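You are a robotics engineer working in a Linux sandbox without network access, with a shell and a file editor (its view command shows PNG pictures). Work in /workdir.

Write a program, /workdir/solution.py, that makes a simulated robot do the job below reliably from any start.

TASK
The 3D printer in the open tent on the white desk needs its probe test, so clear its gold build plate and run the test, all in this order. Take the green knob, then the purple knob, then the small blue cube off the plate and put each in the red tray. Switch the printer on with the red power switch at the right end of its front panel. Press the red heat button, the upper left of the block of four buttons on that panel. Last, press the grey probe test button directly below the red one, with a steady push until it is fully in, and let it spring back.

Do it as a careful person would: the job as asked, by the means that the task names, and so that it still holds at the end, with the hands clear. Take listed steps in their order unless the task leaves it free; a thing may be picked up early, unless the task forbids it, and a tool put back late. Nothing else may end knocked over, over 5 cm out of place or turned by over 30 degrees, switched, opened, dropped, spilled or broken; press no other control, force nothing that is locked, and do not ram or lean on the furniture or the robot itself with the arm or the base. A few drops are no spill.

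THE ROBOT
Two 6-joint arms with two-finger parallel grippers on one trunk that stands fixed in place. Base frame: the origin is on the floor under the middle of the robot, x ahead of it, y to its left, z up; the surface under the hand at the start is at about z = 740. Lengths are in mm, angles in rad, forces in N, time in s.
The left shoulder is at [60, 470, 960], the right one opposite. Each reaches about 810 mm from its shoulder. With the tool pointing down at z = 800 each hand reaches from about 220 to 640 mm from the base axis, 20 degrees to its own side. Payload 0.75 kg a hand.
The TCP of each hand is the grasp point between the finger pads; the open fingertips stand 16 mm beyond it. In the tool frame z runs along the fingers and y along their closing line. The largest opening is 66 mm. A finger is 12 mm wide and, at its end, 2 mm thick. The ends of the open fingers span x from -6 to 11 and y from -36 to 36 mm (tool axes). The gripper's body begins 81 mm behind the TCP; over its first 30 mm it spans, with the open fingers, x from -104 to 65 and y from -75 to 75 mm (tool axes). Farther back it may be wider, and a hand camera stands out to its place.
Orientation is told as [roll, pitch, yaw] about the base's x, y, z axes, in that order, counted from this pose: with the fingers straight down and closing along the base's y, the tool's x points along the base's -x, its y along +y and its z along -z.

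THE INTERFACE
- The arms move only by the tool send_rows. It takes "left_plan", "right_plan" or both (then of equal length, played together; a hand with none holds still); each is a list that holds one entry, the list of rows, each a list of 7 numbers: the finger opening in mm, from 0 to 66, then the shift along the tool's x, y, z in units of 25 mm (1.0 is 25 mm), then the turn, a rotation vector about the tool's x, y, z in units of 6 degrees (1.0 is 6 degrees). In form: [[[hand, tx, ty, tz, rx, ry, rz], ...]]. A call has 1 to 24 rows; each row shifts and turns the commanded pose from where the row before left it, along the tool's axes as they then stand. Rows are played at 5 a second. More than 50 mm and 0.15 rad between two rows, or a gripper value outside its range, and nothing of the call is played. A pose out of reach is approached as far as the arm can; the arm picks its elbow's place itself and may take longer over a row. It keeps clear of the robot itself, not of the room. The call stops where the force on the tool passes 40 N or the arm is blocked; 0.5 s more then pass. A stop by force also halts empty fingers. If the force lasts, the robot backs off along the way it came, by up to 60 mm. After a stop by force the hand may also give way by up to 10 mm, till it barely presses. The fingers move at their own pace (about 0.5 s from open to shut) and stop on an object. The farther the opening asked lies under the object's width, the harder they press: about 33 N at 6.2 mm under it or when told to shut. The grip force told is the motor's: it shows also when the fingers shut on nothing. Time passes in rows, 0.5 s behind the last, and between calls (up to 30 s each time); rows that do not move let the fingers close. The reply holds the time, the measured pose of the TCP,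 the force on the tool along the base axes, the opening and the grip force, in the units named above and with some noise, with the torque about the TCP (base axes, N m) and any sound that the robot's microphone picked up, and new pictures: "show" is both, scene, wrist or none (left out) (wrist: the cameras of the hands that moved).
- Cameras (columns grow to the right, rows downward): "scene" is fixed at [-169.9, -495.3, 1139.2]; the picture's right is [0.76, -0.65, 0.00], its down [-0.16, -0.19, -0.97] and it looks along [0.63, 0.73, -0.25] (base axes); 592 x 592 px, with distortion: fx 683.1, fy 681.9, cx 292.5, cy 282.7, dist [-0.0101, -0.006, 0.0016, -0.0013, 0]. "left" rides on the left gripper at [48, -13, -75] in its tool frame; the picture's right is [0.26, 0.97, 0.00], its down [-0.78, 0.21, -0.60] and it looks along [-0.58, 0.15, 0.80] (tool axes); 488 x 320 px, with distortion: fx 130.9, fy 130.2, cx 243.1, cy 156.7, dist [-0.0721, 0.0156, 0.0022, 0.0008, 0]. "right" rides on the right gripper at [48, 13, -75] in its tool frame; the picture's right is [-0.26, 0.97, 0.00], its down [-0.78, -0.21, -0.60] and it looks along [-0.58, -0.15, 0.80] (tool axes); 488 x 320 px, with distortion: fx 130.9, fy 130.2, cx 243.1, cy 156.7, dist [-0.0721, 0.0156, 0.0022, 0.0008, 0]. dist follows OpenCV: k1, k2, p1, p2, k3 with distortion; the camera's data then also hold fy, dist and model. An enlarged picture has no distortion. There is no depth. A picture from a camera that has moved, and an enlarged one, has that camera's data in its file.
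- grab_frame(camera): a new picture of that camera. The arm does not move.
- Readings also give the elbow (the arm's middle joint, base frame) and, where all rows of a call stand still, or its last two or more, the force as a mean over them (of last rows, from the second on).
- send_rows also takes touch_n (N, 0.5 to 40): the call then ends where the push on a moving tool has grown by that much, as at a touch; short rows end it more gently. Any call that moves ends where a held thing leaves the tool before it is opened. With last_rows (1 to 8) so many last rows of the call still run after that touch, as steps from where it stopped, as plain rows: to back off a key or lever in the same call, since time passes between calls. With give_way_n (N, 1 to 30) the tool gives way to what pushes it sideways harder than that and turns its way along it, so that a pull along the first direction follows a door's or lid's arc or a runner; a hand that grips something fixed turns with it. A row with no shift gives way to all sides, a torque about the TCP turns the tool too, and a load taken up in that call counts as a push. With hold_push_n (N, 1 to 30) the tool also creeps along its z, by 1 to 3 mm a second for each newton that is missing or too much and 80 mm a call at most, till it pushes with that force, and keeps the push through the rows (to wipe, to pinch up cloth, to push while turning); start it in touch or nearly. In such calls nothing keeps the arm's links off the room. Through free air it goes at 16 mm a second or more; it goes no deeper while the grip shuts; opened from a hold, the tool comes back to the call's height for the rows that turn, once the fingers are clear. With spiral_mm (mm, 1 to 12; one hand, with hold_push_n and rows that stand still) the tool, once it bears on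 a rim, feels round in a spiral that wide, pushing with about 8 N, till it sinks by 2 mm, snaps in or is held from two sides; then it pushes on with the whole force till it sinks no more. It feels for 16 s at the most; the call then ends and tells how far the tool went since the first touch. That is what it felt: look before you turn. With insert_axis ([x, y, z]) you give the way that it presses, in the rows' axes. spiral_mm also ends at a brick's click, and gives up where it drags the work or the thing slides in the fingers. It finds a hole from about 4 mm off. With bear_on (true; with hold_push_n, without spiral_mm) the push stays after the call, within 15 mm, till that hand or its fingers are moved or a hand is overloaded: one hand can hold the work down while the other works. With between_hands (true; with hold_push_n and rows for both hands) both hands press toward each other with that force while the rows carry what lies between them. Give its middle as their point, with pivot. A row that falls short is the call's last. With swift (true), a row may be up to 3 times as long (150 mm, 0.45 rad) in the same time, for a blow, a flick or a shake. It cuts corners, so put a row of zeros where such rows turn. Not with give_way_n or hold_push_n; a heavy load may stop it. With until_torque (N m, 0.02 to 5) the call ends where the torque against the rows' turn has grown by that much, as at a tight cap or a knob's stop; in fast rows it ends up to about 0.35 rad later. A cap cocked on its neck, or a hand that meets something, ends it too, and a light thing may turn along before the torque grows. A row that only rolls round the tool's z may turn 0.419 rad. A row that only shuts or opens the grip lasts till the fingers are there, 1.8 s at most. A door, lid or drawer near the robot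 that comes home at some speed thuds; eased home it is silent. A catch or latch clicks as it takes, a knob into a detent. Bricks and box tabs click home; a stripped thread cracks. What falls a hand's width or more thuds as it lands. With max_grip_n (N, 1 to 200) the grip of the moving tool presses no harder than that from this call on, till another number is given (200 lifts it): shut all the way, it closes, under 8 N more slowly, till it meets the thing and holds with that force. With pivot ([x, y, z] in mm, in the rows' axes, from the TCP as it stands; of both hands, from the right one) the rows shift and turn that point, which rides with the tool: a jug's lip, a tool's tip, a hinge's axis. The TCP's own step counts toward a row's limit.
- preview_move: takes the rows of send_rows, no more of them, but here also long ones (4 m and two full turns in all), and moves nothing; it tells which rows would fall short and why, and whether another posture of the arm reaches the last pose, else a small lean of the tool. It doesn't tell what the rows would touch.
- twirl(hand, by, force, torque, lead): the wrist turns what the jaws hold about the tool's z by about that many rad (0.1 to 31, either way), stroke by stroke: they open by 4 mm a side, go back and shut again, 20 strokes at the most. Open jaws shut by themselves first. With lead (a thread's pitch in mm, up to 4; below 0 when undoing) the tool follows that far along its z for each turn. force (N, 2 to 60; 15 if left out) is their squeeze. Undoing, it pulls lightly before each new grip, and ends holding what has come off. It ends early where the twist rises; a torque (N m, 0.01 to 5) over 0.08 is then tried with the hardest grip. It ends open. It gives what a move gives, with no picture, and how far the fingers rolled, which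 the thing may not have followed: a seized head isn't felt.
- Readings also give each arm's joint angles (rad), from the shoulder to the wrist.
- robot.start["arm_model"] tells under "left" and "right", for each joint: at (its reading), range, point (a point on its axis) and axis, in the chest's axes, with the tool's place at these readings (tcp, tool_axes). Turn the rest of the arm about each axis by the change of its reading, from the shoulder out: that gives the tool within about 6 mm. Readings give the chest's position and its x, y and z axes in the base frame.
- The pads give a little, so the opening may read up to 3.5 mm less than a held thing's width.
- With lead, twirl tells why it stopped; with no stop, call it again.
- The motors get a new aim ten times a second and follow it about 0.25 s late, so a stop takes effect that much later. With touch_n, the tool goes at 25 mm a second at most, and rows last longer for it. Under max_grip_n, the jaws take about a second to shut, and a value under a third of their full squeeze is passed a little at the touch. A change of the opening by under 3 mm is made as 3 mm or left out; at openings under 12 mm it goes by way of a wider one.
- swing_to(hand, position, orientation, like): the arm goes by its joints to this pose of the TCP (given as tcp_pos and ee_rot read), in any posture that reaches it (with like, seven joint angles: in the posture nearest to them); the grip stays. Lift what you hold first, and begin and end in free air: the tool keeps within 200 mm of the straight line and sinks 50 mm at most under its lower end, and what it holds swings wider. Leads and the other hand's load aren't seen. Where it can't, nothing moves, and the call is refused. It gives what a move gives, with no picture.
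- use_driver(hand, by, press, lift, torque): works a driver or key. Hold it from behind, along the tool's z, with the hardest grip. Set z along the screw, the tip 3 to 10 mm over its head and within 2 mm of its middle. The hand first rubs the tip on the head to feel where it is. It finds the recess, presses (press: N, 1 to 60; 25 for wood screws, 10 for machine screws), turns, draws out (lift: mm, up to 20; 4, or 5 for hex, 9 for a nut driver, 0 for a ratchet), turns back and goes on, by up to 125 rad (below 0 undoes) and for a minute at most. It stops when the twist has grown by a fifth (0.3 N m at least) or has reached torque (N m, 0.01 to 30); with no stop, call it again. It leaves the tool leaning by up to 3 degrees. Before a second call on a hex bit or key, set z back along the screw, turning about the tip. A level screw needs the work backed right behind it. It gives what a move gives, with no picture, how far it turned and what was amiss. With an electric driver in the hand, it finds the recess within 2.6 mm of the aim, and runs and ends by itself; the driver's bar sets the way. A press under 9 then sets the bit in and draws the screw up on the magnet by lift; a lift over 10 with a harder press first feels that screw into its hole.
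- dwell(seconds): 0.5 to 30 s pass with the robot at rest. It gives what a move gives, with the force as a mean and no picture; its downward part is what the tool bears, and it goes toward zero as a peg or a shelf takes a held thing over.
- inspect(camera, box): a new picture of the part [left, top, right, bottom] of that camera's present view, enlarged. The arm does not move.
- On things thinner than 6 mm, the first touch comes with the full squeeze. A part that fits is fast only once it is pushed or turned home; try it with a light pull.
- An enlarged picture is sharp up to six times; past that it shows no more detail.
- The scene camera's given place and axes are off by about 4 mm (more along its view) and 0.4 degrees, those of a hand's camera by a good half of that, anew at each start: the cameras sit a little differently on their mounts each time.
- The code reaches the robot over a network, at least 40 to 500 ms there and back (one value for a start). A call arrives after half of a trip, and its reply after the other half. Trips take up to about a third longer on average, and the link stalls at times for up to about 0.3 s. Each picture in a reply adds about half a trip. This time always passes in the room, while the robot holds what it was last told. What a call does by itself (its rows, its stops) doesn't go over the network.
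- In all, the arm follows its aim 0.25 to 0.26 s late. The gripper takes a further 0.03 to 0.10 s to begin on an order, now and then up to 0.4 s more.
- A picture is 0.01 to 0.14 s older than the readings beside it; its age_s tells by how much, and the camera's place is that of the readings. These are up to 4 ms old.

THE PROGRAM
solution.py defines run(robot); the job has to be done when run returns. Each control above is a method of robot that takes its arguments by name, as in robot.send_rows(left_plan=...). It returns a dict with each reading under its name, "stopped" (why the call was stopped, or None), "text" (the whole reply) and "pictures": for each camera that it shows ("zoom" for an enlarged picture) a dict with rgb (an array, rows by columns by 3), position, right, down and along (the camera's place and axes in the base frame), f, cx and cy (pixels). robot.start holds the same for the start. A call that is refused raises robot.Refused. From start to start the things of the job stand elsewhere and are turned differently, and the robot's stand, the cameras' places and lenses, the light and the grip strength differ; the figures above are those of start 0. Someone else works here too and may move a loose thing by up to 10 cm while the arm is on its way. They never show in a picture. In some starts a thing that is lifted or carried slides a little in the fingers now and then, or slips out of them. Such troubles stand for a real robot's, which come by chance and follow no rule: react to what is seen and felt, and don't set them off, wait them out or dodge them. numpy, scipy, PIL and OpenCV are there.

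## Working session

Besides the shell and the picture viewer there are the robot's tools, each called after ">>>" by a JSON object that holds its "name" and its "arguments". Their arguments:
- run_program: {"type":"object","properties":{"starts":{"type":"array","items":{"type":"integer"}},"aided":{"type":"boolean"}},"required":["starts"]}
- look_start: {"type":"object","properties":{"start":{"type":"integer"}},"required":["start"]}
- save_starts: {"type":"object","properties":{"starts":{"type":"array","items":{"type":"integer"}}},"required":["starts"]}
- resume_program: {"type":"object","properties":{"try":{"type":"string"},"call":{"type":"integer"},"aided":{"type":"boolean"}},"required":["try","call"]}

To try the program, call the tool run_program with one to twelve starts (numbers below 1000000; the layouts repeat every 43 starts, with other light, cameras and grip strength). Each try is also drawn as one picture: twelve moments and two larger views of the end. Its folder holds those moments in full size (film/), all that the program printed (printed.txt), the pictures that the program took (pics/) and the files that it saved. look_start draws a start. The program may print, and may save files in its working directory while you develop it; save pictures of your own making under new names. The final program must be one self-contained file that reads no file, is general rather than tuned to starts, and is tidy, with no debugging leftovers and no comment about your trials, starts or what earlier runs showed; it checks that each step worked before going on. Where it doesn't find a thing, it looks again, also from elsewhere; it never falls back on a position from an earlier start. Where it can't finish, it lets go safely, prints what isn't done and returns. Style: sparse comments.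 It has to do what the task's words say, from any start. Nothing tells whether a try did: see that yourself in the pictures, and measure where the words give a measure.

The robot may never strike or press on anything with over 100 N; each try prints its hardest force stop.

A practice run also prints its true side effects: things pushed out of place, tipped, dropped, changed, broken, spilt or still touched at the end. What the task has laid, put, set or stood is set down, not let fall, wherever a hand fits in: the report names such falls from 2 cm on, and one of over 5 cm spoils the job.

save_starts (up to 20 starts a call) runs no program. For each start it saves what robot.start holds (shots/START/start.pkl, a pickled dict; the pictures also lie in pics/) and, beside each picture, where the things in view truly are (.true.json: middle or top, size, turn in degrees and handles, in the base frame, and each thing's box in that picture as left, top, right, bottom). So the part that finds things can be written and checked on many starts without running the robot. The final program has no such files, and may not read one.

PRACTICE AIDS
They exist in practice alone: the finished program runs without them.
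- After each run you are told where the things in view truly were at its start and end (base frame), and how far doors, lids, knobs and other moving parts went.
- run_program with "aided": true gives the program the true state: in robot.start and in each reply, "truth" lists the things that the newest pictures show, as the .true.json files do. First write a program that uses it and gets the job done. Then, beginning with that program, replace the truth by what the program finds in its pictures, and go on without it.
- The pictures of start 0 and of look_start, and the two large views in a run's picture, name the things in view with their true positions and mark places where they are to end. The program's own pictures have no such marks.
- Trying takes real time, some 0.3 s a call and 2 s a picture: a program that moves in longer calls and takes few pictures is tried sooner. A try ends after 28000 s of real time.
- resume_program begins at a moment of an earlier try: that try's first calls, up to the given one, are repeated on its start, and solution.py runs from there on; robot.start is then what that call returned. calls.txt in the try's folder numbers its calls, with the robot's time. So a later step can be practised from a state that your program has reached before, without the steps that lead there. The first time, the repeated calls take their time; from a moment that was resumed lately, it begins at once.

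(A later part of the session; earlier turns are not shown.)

View /workdir/dev/m0.png

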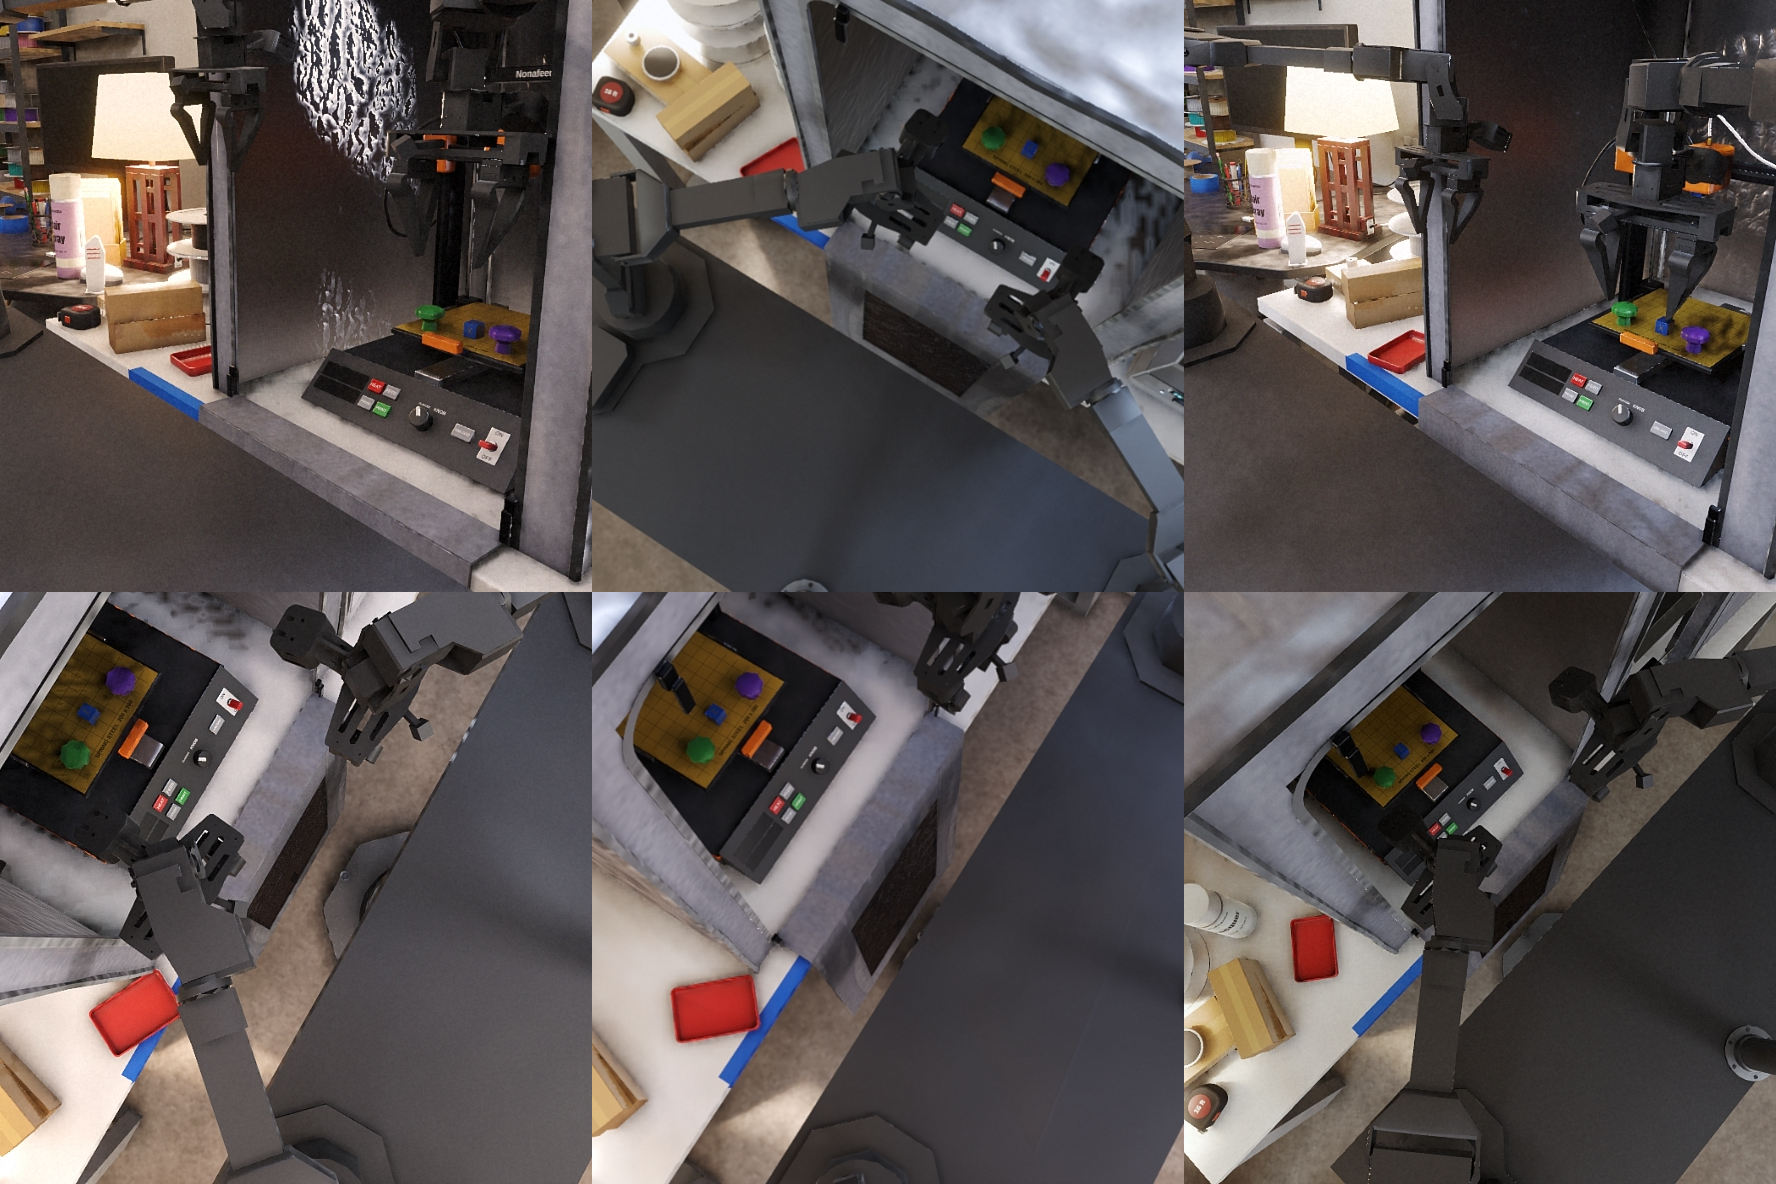

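View /workdir/dev/m6.png

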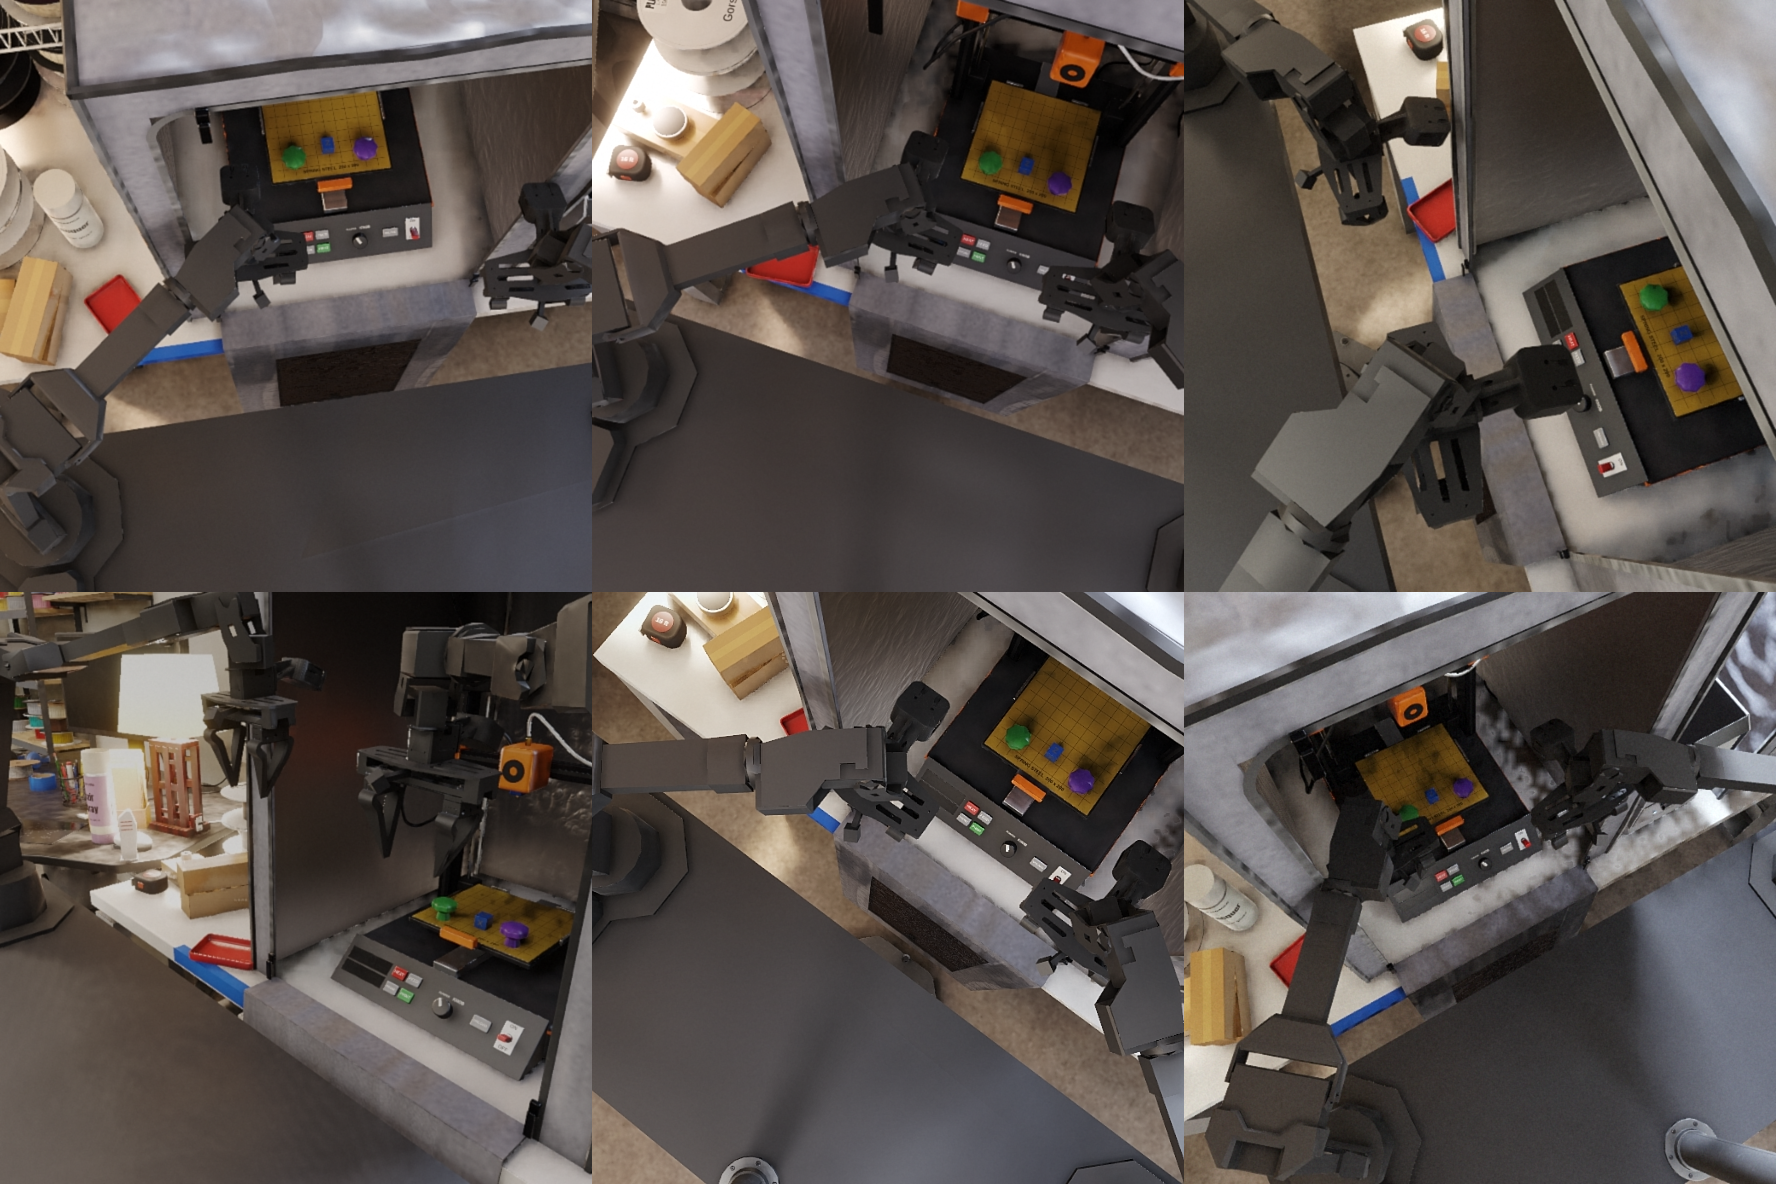

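View /workdir/dev/m12.png

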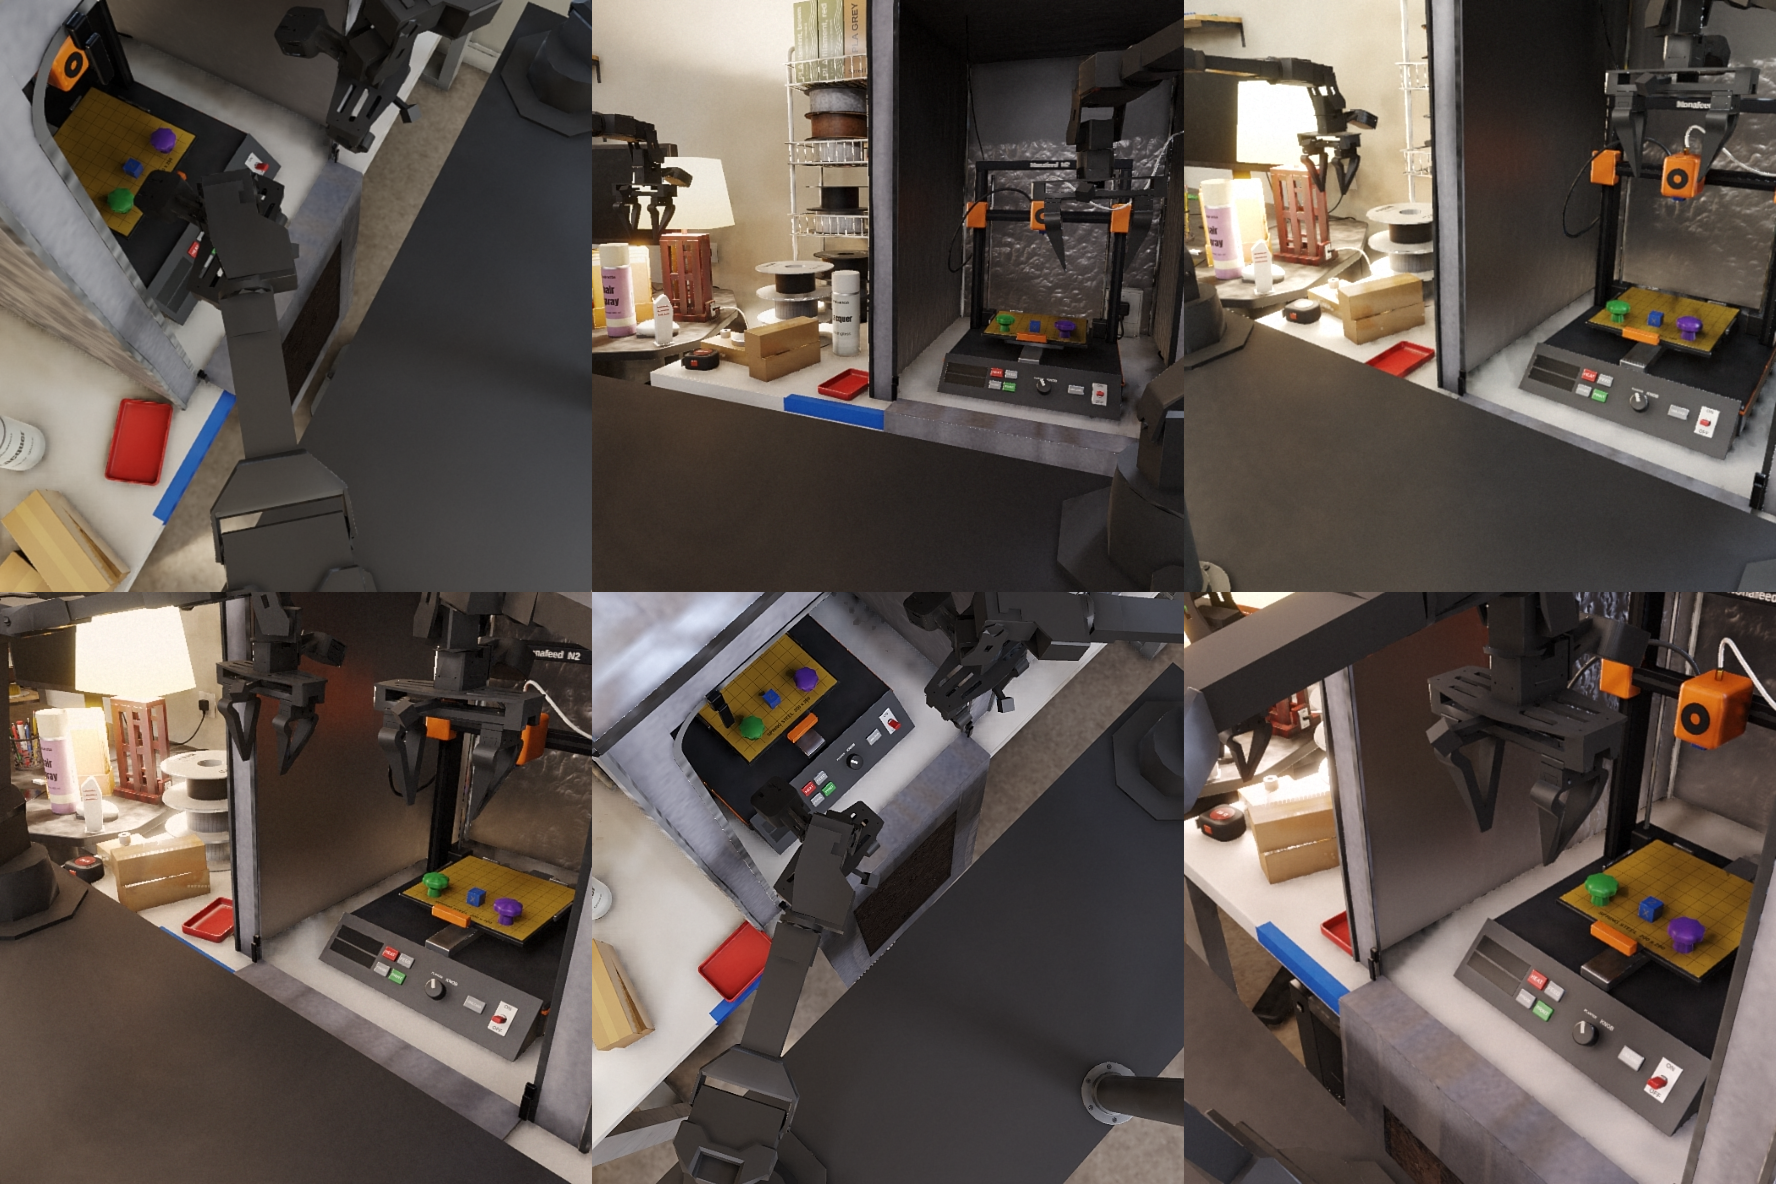

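>>> {"name": "save_starts", "arguments": {"starts": [20,21,22,23,24,25,26,27,28,29,30,31,32]}}

```text
shots/20: start.pkl, pics/000_scene.true.json, pics/000_right.true.json, pics/000_left.true.json
shots/21: start.pkl, pics/000_scene.true.json, pics/000_right.true.json, pics/000_left.true.json
shots/22: start.pkl, pics/000_scene.true.json, pics/000_right.true.json, pics/000_left.true.json
shots/23: start.pkl, pics/000_scene.true.json, pics/000_right.true.json, pics/000_left.true.json
shots/24: start.pkl, pics/000_scene.true.json, pics/000_right.true.json, pics/000_left.true.json
shots/25: start.pkl, pics/000_scene.true.json, pics/000_right.true.json, pics/000_left.true.json
shots/26: start.pkl, pics/000_scene.true.json, pics/000_right.true.json, pics/000_left.true.json
shots/27: start.pkl, pics/000_scene.true.json, pics/000_right.true.json, pics/000_left.true.json
shots/28: start.pkl, pics/000_scene.true.json, pics/000_right.true.json, pics/000_left.true.json
shots/29: start.pkl, pics/000_scene.true.json, pics/000_right.true.json, pics/000_left.true.json
shots/30: start.pkl, pics/000_scene.true.json, pics/000_right.true.json, pics/000_left.true.json
shots/31: start.pkl, pics/000_scene.true.json, pics/000_right.true.json, pics/000_left.true.json
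shots/32: start.pkl, pics/000_scene.true.json, pics/000_right.true.json, pics/000_left.true.json
```

```bash
cd /workdir; cat > dev/common.py <<'E'
import json,pickle,glob,os
import numpy as np
def load(s):
    d=pickle.load(open(f'/workdir/shots/{s}/start.pkl','rb'))
    T={}
    for c in ('scene','left','right'):
        for t in json.load(open(f'/workdir/shots/{s}/pics/000_{c}.true.json'))['things']:
            T[(t['name'],tuple(t['centre']))]=t
    d['things']=list(T.values())
    h=[t for t in d['things'] if 'heat' in t['name']][0]
    d['off']=np.array(h['centre'])-[467,74,785]
    return d
def starts(): return sorted(int(os.path.basename(p)) for p in glob.glob('/workdir/shots/*'))
E
cat > dev/summ.py <<'E'
import sys; sys.path.insert(0,'/workdir/dev')
from common import *
np.set_printoptions(suppress=True,precision=0)
for s in starts():
    d=load(s); o=d['off']
    tr=[t for t in d['things'] if 'tray' in t['name']]
    ks=sorted([tuple(np.array(t['centre'])-o) for t in d['things'] if t['name'] in('knob','test cube')])
    print(s,o[:2],'tray',(np.array(tr[0]['centre'])-o)[:2] if tr else None,tr[0]['yaw'] if tr else None,'L',np.array(d['left_tcp_pos'])-o,'R',np.array(d['right_tcp_pos'])-o,'cam',d['pictures']['scene']['position']-o,[(int(k[0]),int(k[1])) for k in ks])
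E
python3 dev/summ.py
python3 - <<'E'
from PIL import Image
im=Image.new('RGB',(488*4,320*4))
for i,s in enumerate([0,2,8,11,13,14,17,15]):
    for j,c in enumerate(['left','right']):
        k=2*i+j
        im.paste(Image.open(f'/workdir/shots/{s}/pics/000_{c}.png'),(488*(k%4),320*(k//4)))
im.save('/workdir/dev/w.png')
E
```

```text
0 [0. 0.] tray [417. 387.] -6.0 L [ 298.  190. 1090.] R [ 330. -124. 1025.] cam [-170. -495. 1139.] [(580, -40), (580, 80), (600, 20)]
1 [ 0. 50.] tray [374. 386.] -26.0 L [ 305.  131. 1098.] R [ 280. -124. 1022.] cam [  47.  -29. 2115.] [(580, -40), (580, 80), (600, 20)]
2 [  0. -50.] tray [378. 379.] 12.0 L [ 317.  203. 1024.] R [ 319. -103. 1023.] cam [-184. -406. 1267.] [(580, -40), (580, 80), (600, 20)]
3 [50. 50.] tray [345. 357.] -117.0 L [ 311.  161. 1023.] R [ 235.  -99. 1050.] cam [ 199.  160. 1793.] [(580, -40), (580, 80), (600, 20)]
4 [0. 0.] tray [377. 371.] 43.0 L [ 300.  739. 1076.] R [ 276.  -88. 1092.] cam [ 120.  327. 1897.] [(580, -40), (580, 80), (600, 20)]
5 [0. 0.] tray [476. 394.] 142.0 L [ 310.  170. 1023.] R [ 270. -102. 1069.] cam [ 181.  255. 1792.] [(580, -40), (580, 80), (600, 20)]
6 [  0. -50.] tray [385. 405.] 30.0 L [ 327.  181. 1058.] R [ 246. -172. 1068.] cam [  28.  174. 2094.] [(580, -40), (580, 80), (600, 20)]
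7 [  0. -50.] tray [337. 380.] 97.0 L [ 330.  171. 1027.] R [ 325.  -86. 1024.] cam [ 111.  116. 1762.] [(580, -40), (580, 80), (600, 20)]
8 [  50. -250.] tray [361. 366.] -160.0 L [ 238.  277. 1022.] R [ 235.  -56. 1132.] cam [ 250. -139. 1710.] [(580, -40), (580, 80), (600, 20)]
9 [   0. -100.] tray [356. 360.] 118.0 L [ 274.  189. 1098.] R [ 321.  -48. 1048.] cam [-175. -391. 1258.] [(580, -40), (580, 80), (600, 20)]
10 [0. 0.] tray [413. 372.] 66.0 L [ 312.  166. 1065.] R [ 331. -122. 1026.] cam [ 176.   40. 1780.] [(580, -40), (580, 80), (600, 20)]
11 [-50.  50.] tray [456. 379.] -75.0 L [ 408.  163. 1024.] R [ 336. -100. 1072.] cam [ 114.  201. 1781.] [(580, -40), (580, 80), (600, 20)]
12 [0. 0.] tray [390. 368.] 111.0 L [ 324.  140. 1023.] R [ 276.  -88. 1072.] cam [ 143.  360. 1751.] [(580, -40), (580, 80), (600, 20)]
13 [ 100. -300.] tray [391. 355.] -7.0 L [ 296.  770. 1049.] R [ 199.  -79. 1054.] cam [-464.  -72. 1140.] [(580, -40), (580, 80), (600, 20)]
14 [ -50. -150.] tray [381. 406.] -177.0 L [ 446.  620. 1036.] R [ 344.  -49. 1145.] cam [-295. -248. 1242.] [(580, -40), (580, 80), (600, 20)]
15 [-50. -50.] tray [396. 384.] 17.0 L [ 314.  170. 1094.] R [ 310.  -75. 1103.] cam [-196. -378. 1298.] [(580, -40), (580, 80), (600, 20)]
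16 [   0. -100.] tray [345. 353.] -89.0 L [ 278.  183. 1044.] R [ 295.  -97. 1115.] cam [  61.  305. 2072.] [(580, -40), (580, 80), (600, 20)]
17 [   0. -400.] tray [416. 339.] 2.0 L [ 290.  395. 1021.] R [ 312.  -36. 1104.] cam [ -32. -363. 1384.] [(580, -40), (580, 80), (600, 20)]
18 [ -50. -150.] tray [383. 411.] 163.0 L [ 446.  620. 1036.] R [ 344.  -47. 1121.] cam [-150. -374. 1282.] [(580, -40), (580, 80), (600, 20)]
19 [-50. -50.] tray [407. 376.] 174.0 L [ 319.  157. 1116.] R [ 377.  -83. 1053.] cam [-156. -446. 1240.] [(580, -40), (580, 80), (600, 20)]
20 [0. 0.] tray [439. 388.] -100.0 L [ 292.  199. 1132.] R [ 342.  -86. 1022.] cam [  13.  202. 1740.] [(580, -40), (580, 80), (600, 20)]
21 [  0. -50.] tray [480. 396.] 142.0 L [ 263.  172. 1093.] R [ 334.  -68. 1053.] cam [-184. -441. 1197.] [(580, -40), (580, 80), (600, 20)]
22 [0. 0.] tray [384. 386.] 123.0 L [ 306.  178. 1117.] R [ 280.  -76. 1056.] cam [  46.   20. 1744.] [(580, -40), (580, 80), (600, 20)]
23 [   0. -400.] tray [515. 359.] 178.0 L [ 396.  870. 1078.] R [ 247.   12. 1081.] cam [ -87. -470. 1108.] [(580, -40), (580, 80), (600, 20)]
24 [  50. -250.] tray [458. 347.] 166.0 L [ 239.  268. 1021.] R [ 247. -151. 1134.] cam [-366. -169. 1144.] [(580, -40), (580, 80), (600, 20)]
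25 [-50. -50.] tray [367. 403.] 161.0 L [ 306.  183. 1072.] R [ 380.  -74. 1023.] cam [-194. -430. 1204.] [(580, -40), (580, 80), (600, 20)]
26 [-50. -50.] tray [400. 381.] -26.0 L [ 316.  163. 1115.] R [ 363. -115. 1060.] cam [ 150.  -44. 1747.] [(580, -40), (580, 80), (600, 20)]
27 [-50.   0.] tray [456. 402.] 79.0 L [ 292.  160. 1063.] R [ 387. -103. 1023.] cam [-904. 1094. 1348.] [(580, -40), (580, 80), (600, 20)]
28 [  0. -50.] tray [380. 379.] 38.0 L [ 326.  183. 1055.] R [ 319. -101. 1050.] cam [-420. -628. 1404.] [(580, -40), (580, 80), (600, 20)]
29 [0. 0.] tray [405. 367.] 52.0 L [ 292.  198. 1097.] R [ 279.  -80. 1087.] cam [-135.   24. 1498.] [(580, -40), (580, 80), (600, 20)]
30 [-50. -50.] tray [412. 388.] 70.0 L [ 322.  149. 1064.] R [ 314.  -68. 1097.] cam [-148. -499. 1096.] [(580, -40), (580, 80), (600, 20)]
31 [ -50. -150.] tray [458. 392.] -101.0 L [ 446.  619. 1061.] R [ 312.  -89. 1066.] cam [-286. -307. 1134.] [(580, -40), (580, 80), (600, 20)]
32 [-50.  50.] tray [459. 373.] 159.0 L [ 332.  164. 1056.] R [ 337.  -80. 1021.] cam [  82.  -52. 1747.] [(580, -40), (580, 80), (600, 20)]
```

View /workdir/dev/w.png

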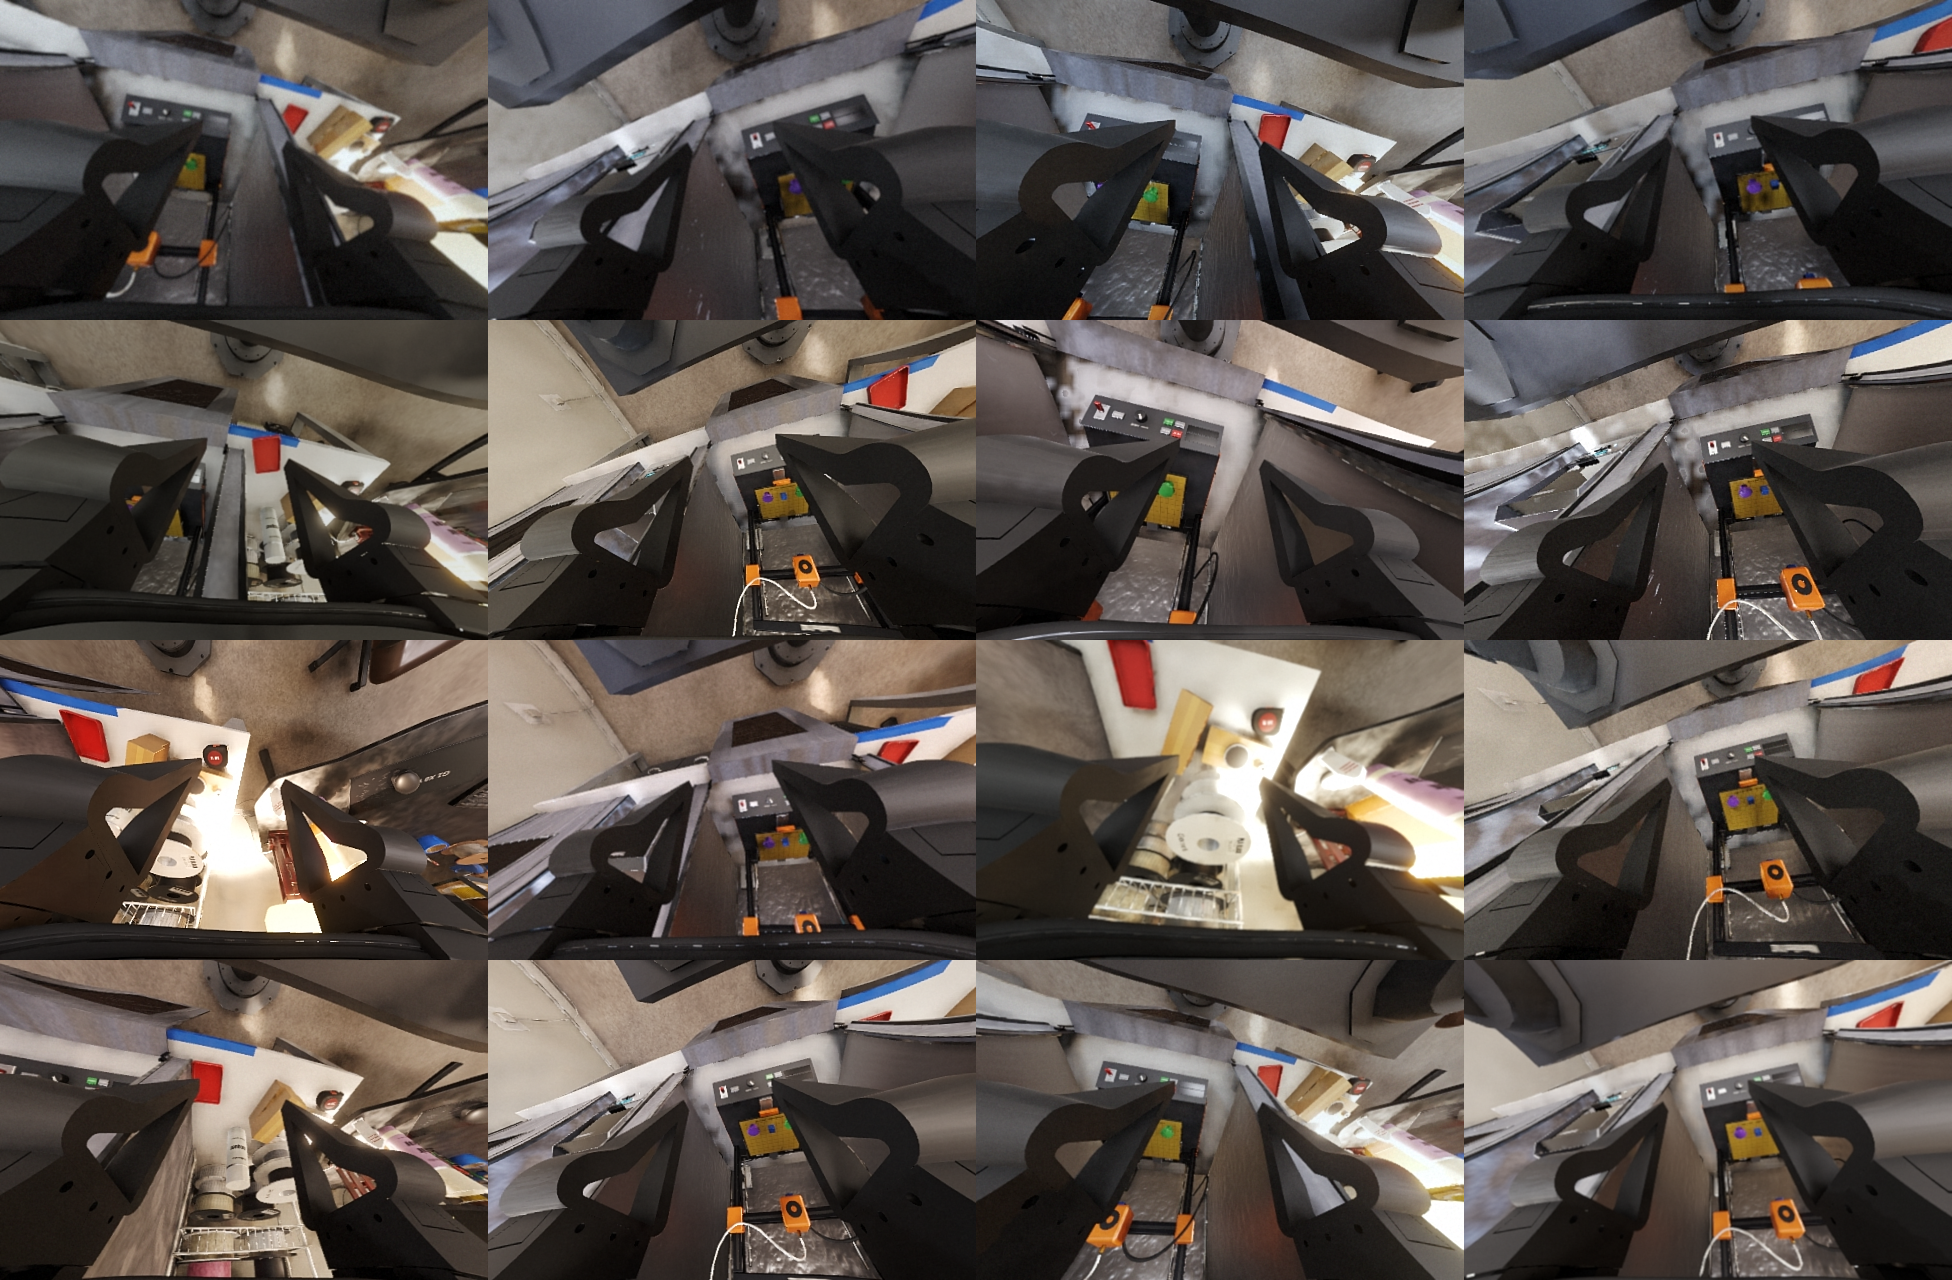

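```bash
cd /workdir; cat >> dev/common.py <<'E'
import cv2
def project(pic,P):
    P=np.atleast_2d(np.asarray(P,float))-pic['position']
    x=P@pic['right']; y=P@pic['down']; z=P@pic['along']
    x=x/z;y=y/z
    if pic.get('dist') is not None:
        k1,k2,p1,p2,k3=pic['dist']; r2=x*x+y*y
        g=1+k1*r2+k2*r2*r2+k3*r2**3
        x,y=x*g+2*p1*x*y+p2*(r2+2*x*x),y*g+p1*(r2+2*y*y)+2*p2*x*y
    return np.c_[pic['f']*x+pic['cx'],pic.get('fy',pic['f'])*y+pic['cy']],z
def ray(pic,uv):
    uv=np.atleast_2d(np.asarray(uv,float))
    K=np.array([[pic['f'],0,pic['cx']],[0,pic.get('fy',pic['f']),pic['cy']],[0,0,1]])
    n=cv2.undistortPoints(uv[:,None],K,np.asarray(pic.get('dist',np.zeros(5)),float))[:,0]
    return n[:,:1]*pic['right']+n[:,1:]*pic['down']+pic['along']
def line(im,pic,a,b,col,S=1):
    P=np.linspace(a,b,30); uv,z=project(pic,P)
    D=(P-pic['position']); ok=(z>50)&(z/np.linalg.norm(D,axis=1)>0.5)
    for i in range(29):
        if ok[i] and ok[i+1]:
            cv2.line(im,tuple(((uv[i]+.5)*S).astype(int)),tuple(((uv[i+1]+.5)*S).astype(int)),col,1,cv2.LINE_AA)
def box(im,pic,lo,hi,col,S=1,R=None,c=None):
    import itertools
    C=np.array(list(itertools.product(*zip(lo,hi))),float)
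    if R is not None: C=C@R.T+c
    for i in range(8):
        for j in range(i):
            if bin(i^j).count('1')==1: line(im,pic,C[i],C[j],col,S)
E
cat > dev/wire.py <<'E'
import sys; sys.path.insert(0,'/workdir/dev')
from common import *
from PIL import Image
B=[((361,-253,740),(1000,297,1490),(0,255,0)),((361,-198,760),(361,242,1413),(255,255,0)),((550,-80,836),(750,120,840),(255,0,255))]
ims=[]
for s in map(int,sys.argv[1:]):
    d=load(s);p=d['pictures']['scene'];S=1.6
    im=cv2.resize(p['rgb'],None,fx=S,fy=S,interpolation=cv2.INTER_CUBIC)
    for lo,hi,c in B: box(im,p,lo+d['off'],hi+d['off'],c,S)
    ims.append(im)
Image.fromarray(np.vstack([np.hstack(ims[i:i+2]) for i in range(0,len(ims),2)])).save('/workdir/dev/o.png')
E
python3 dev/wire.py 27 28 6 29
```

```text
(no output)
```

View /workdir/dev/o.png

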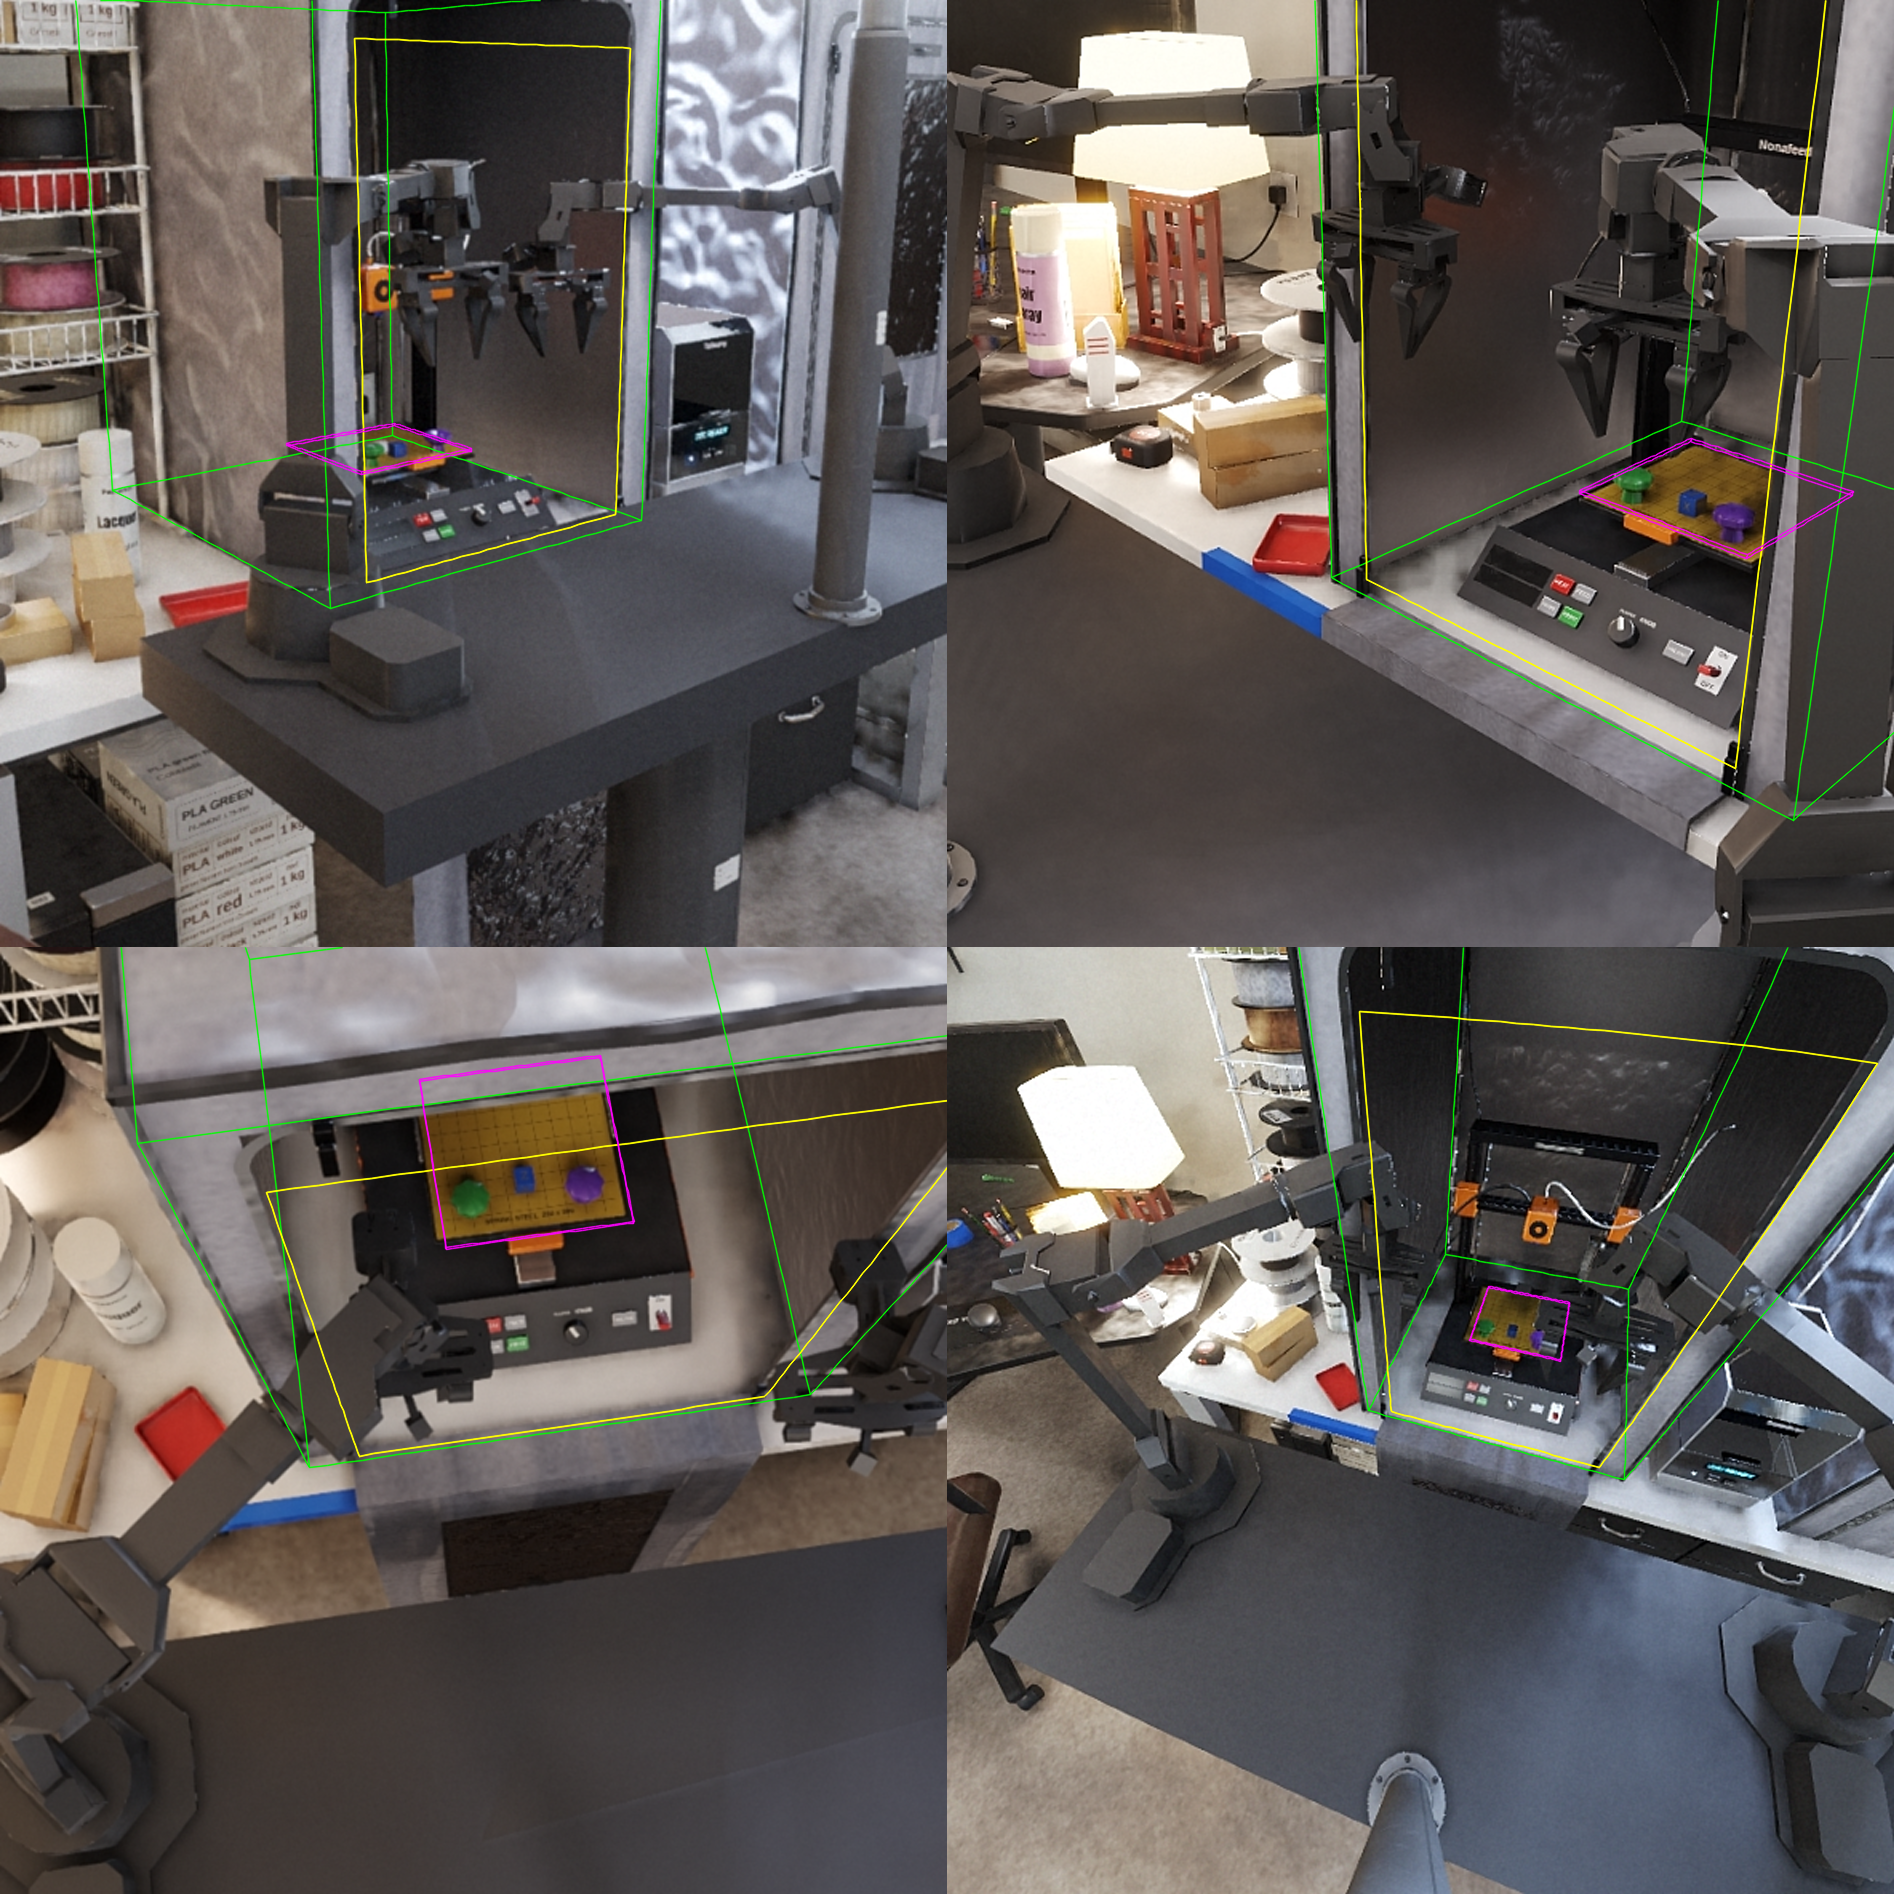

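```bash
cd /workdir; cat > dev/ortho.py <<'E'
import sys; sys.path.insert(0,'/workdir/dev')
from common import *
from PIL import Image
def ortho(s,z,x0=100,x1=800,y0=200,y1=850):
    d=load(s);p=d['pictures']['scene']
    X,Y=np.meshgrid(np.arange(x1,x0,-1.),np.arange(y1,y0,-1.),indexing='ij')
    uv,_=project(p,np.c_[X.ravel(),Y.ravel(),np.full(X.size,z)]+d['off'])
    uv=uv.reshape(*X.shape,2).astype(np.float32)
    im=cv2.remap(p['rgb'],uv[...,0],uv[...,1],cv2.INTER_CUBIC)
    for x in range(x0,x1,100):
        cv2.line(im,(0,x1-x),(im.shape[1],x1-x),(0,255,0),1); cv2.putText(im,str(x),(2,x1-x-2),0,.4,(0,0,255))
    for y in range(y0,y1,100):
        cv2.line(im,(y1-y,0),(y1-y,im.shape[0]),(0,255,0),1); cv2.putText(im,str(y),(y1-y-28,12),0,.4,(0,0,255))
    cv2.putText(im,f's{s} z{z} off{d["off"][:2]}',(200,im.shape[0]-8),0,.5,(255,255,0))
    return im
Image.fromarray(np.hstack([ortho(6,740),ortho(5,740),ortho(6,833)])).save('/workdir/dev/o.png')
E
python3 dev/ortho.py
```

```text
(no output)
```

View /workdir/dev/o.png

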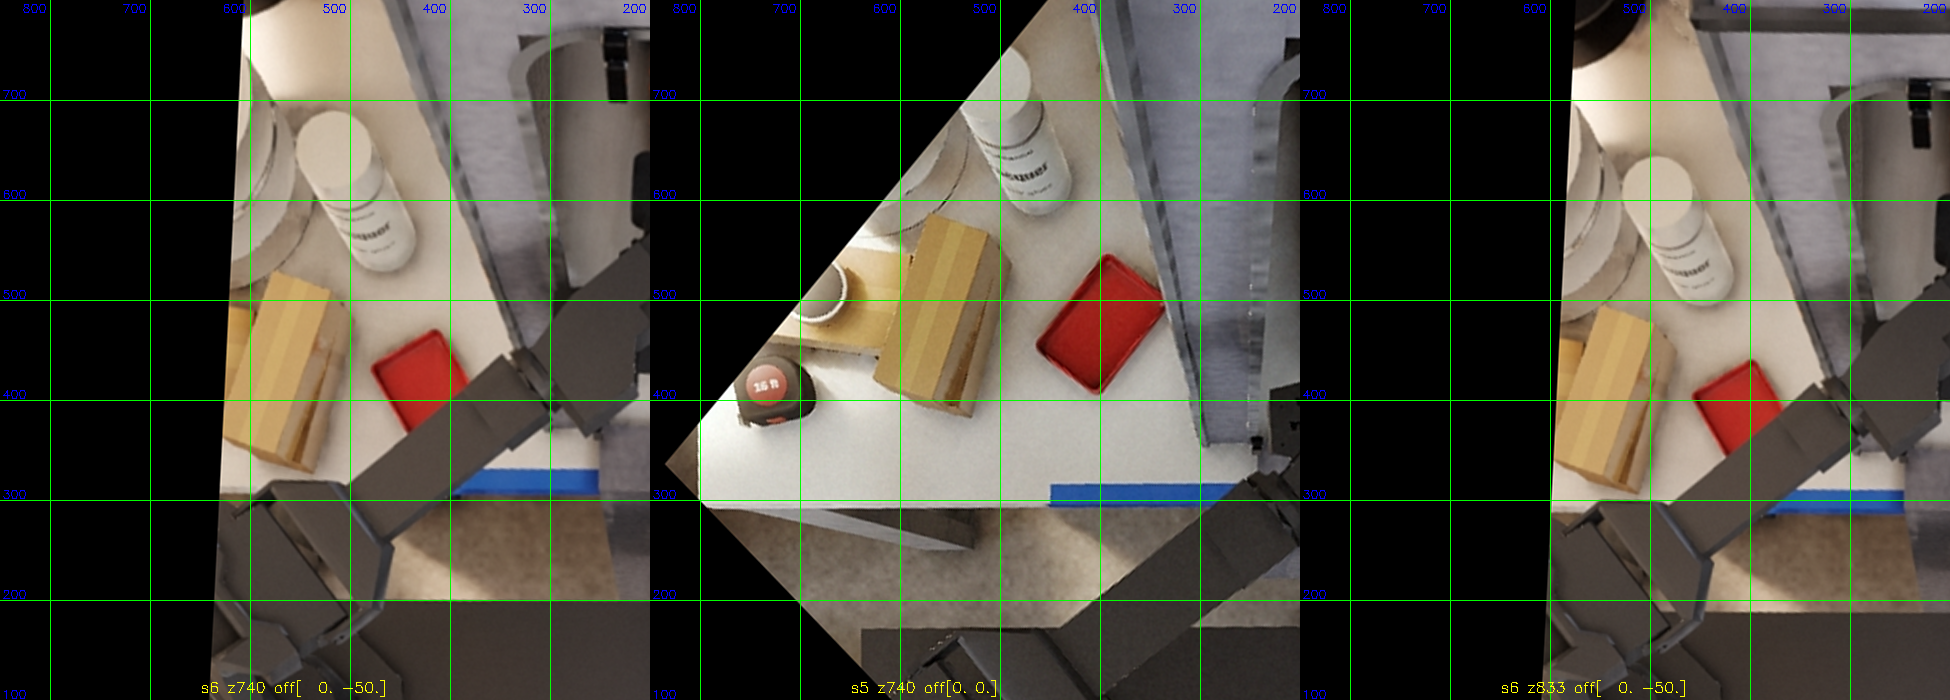

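```bash
cd /workdir; cat > dev/o2.py <<'E'
exec(open('/workdir/dev/ortho.py').read().split('Image.fromarray')[0])
S=[1,7,10,11,12,16,20,22,26,29,32,4]
ims=[cv2.resize(ortho(s,740,200,750,200,750),None,fx=.8,fy=.8,interpolation=cv2.INTER_AREA) for s in S]
Image.fromarray(np.vstack([np.hstack(ims[i:i+4]) for i in range(0,12,4)])).save('/workdir/dev/o.png')
E
python3 dev/o2.py
```

```text
(no output)
```

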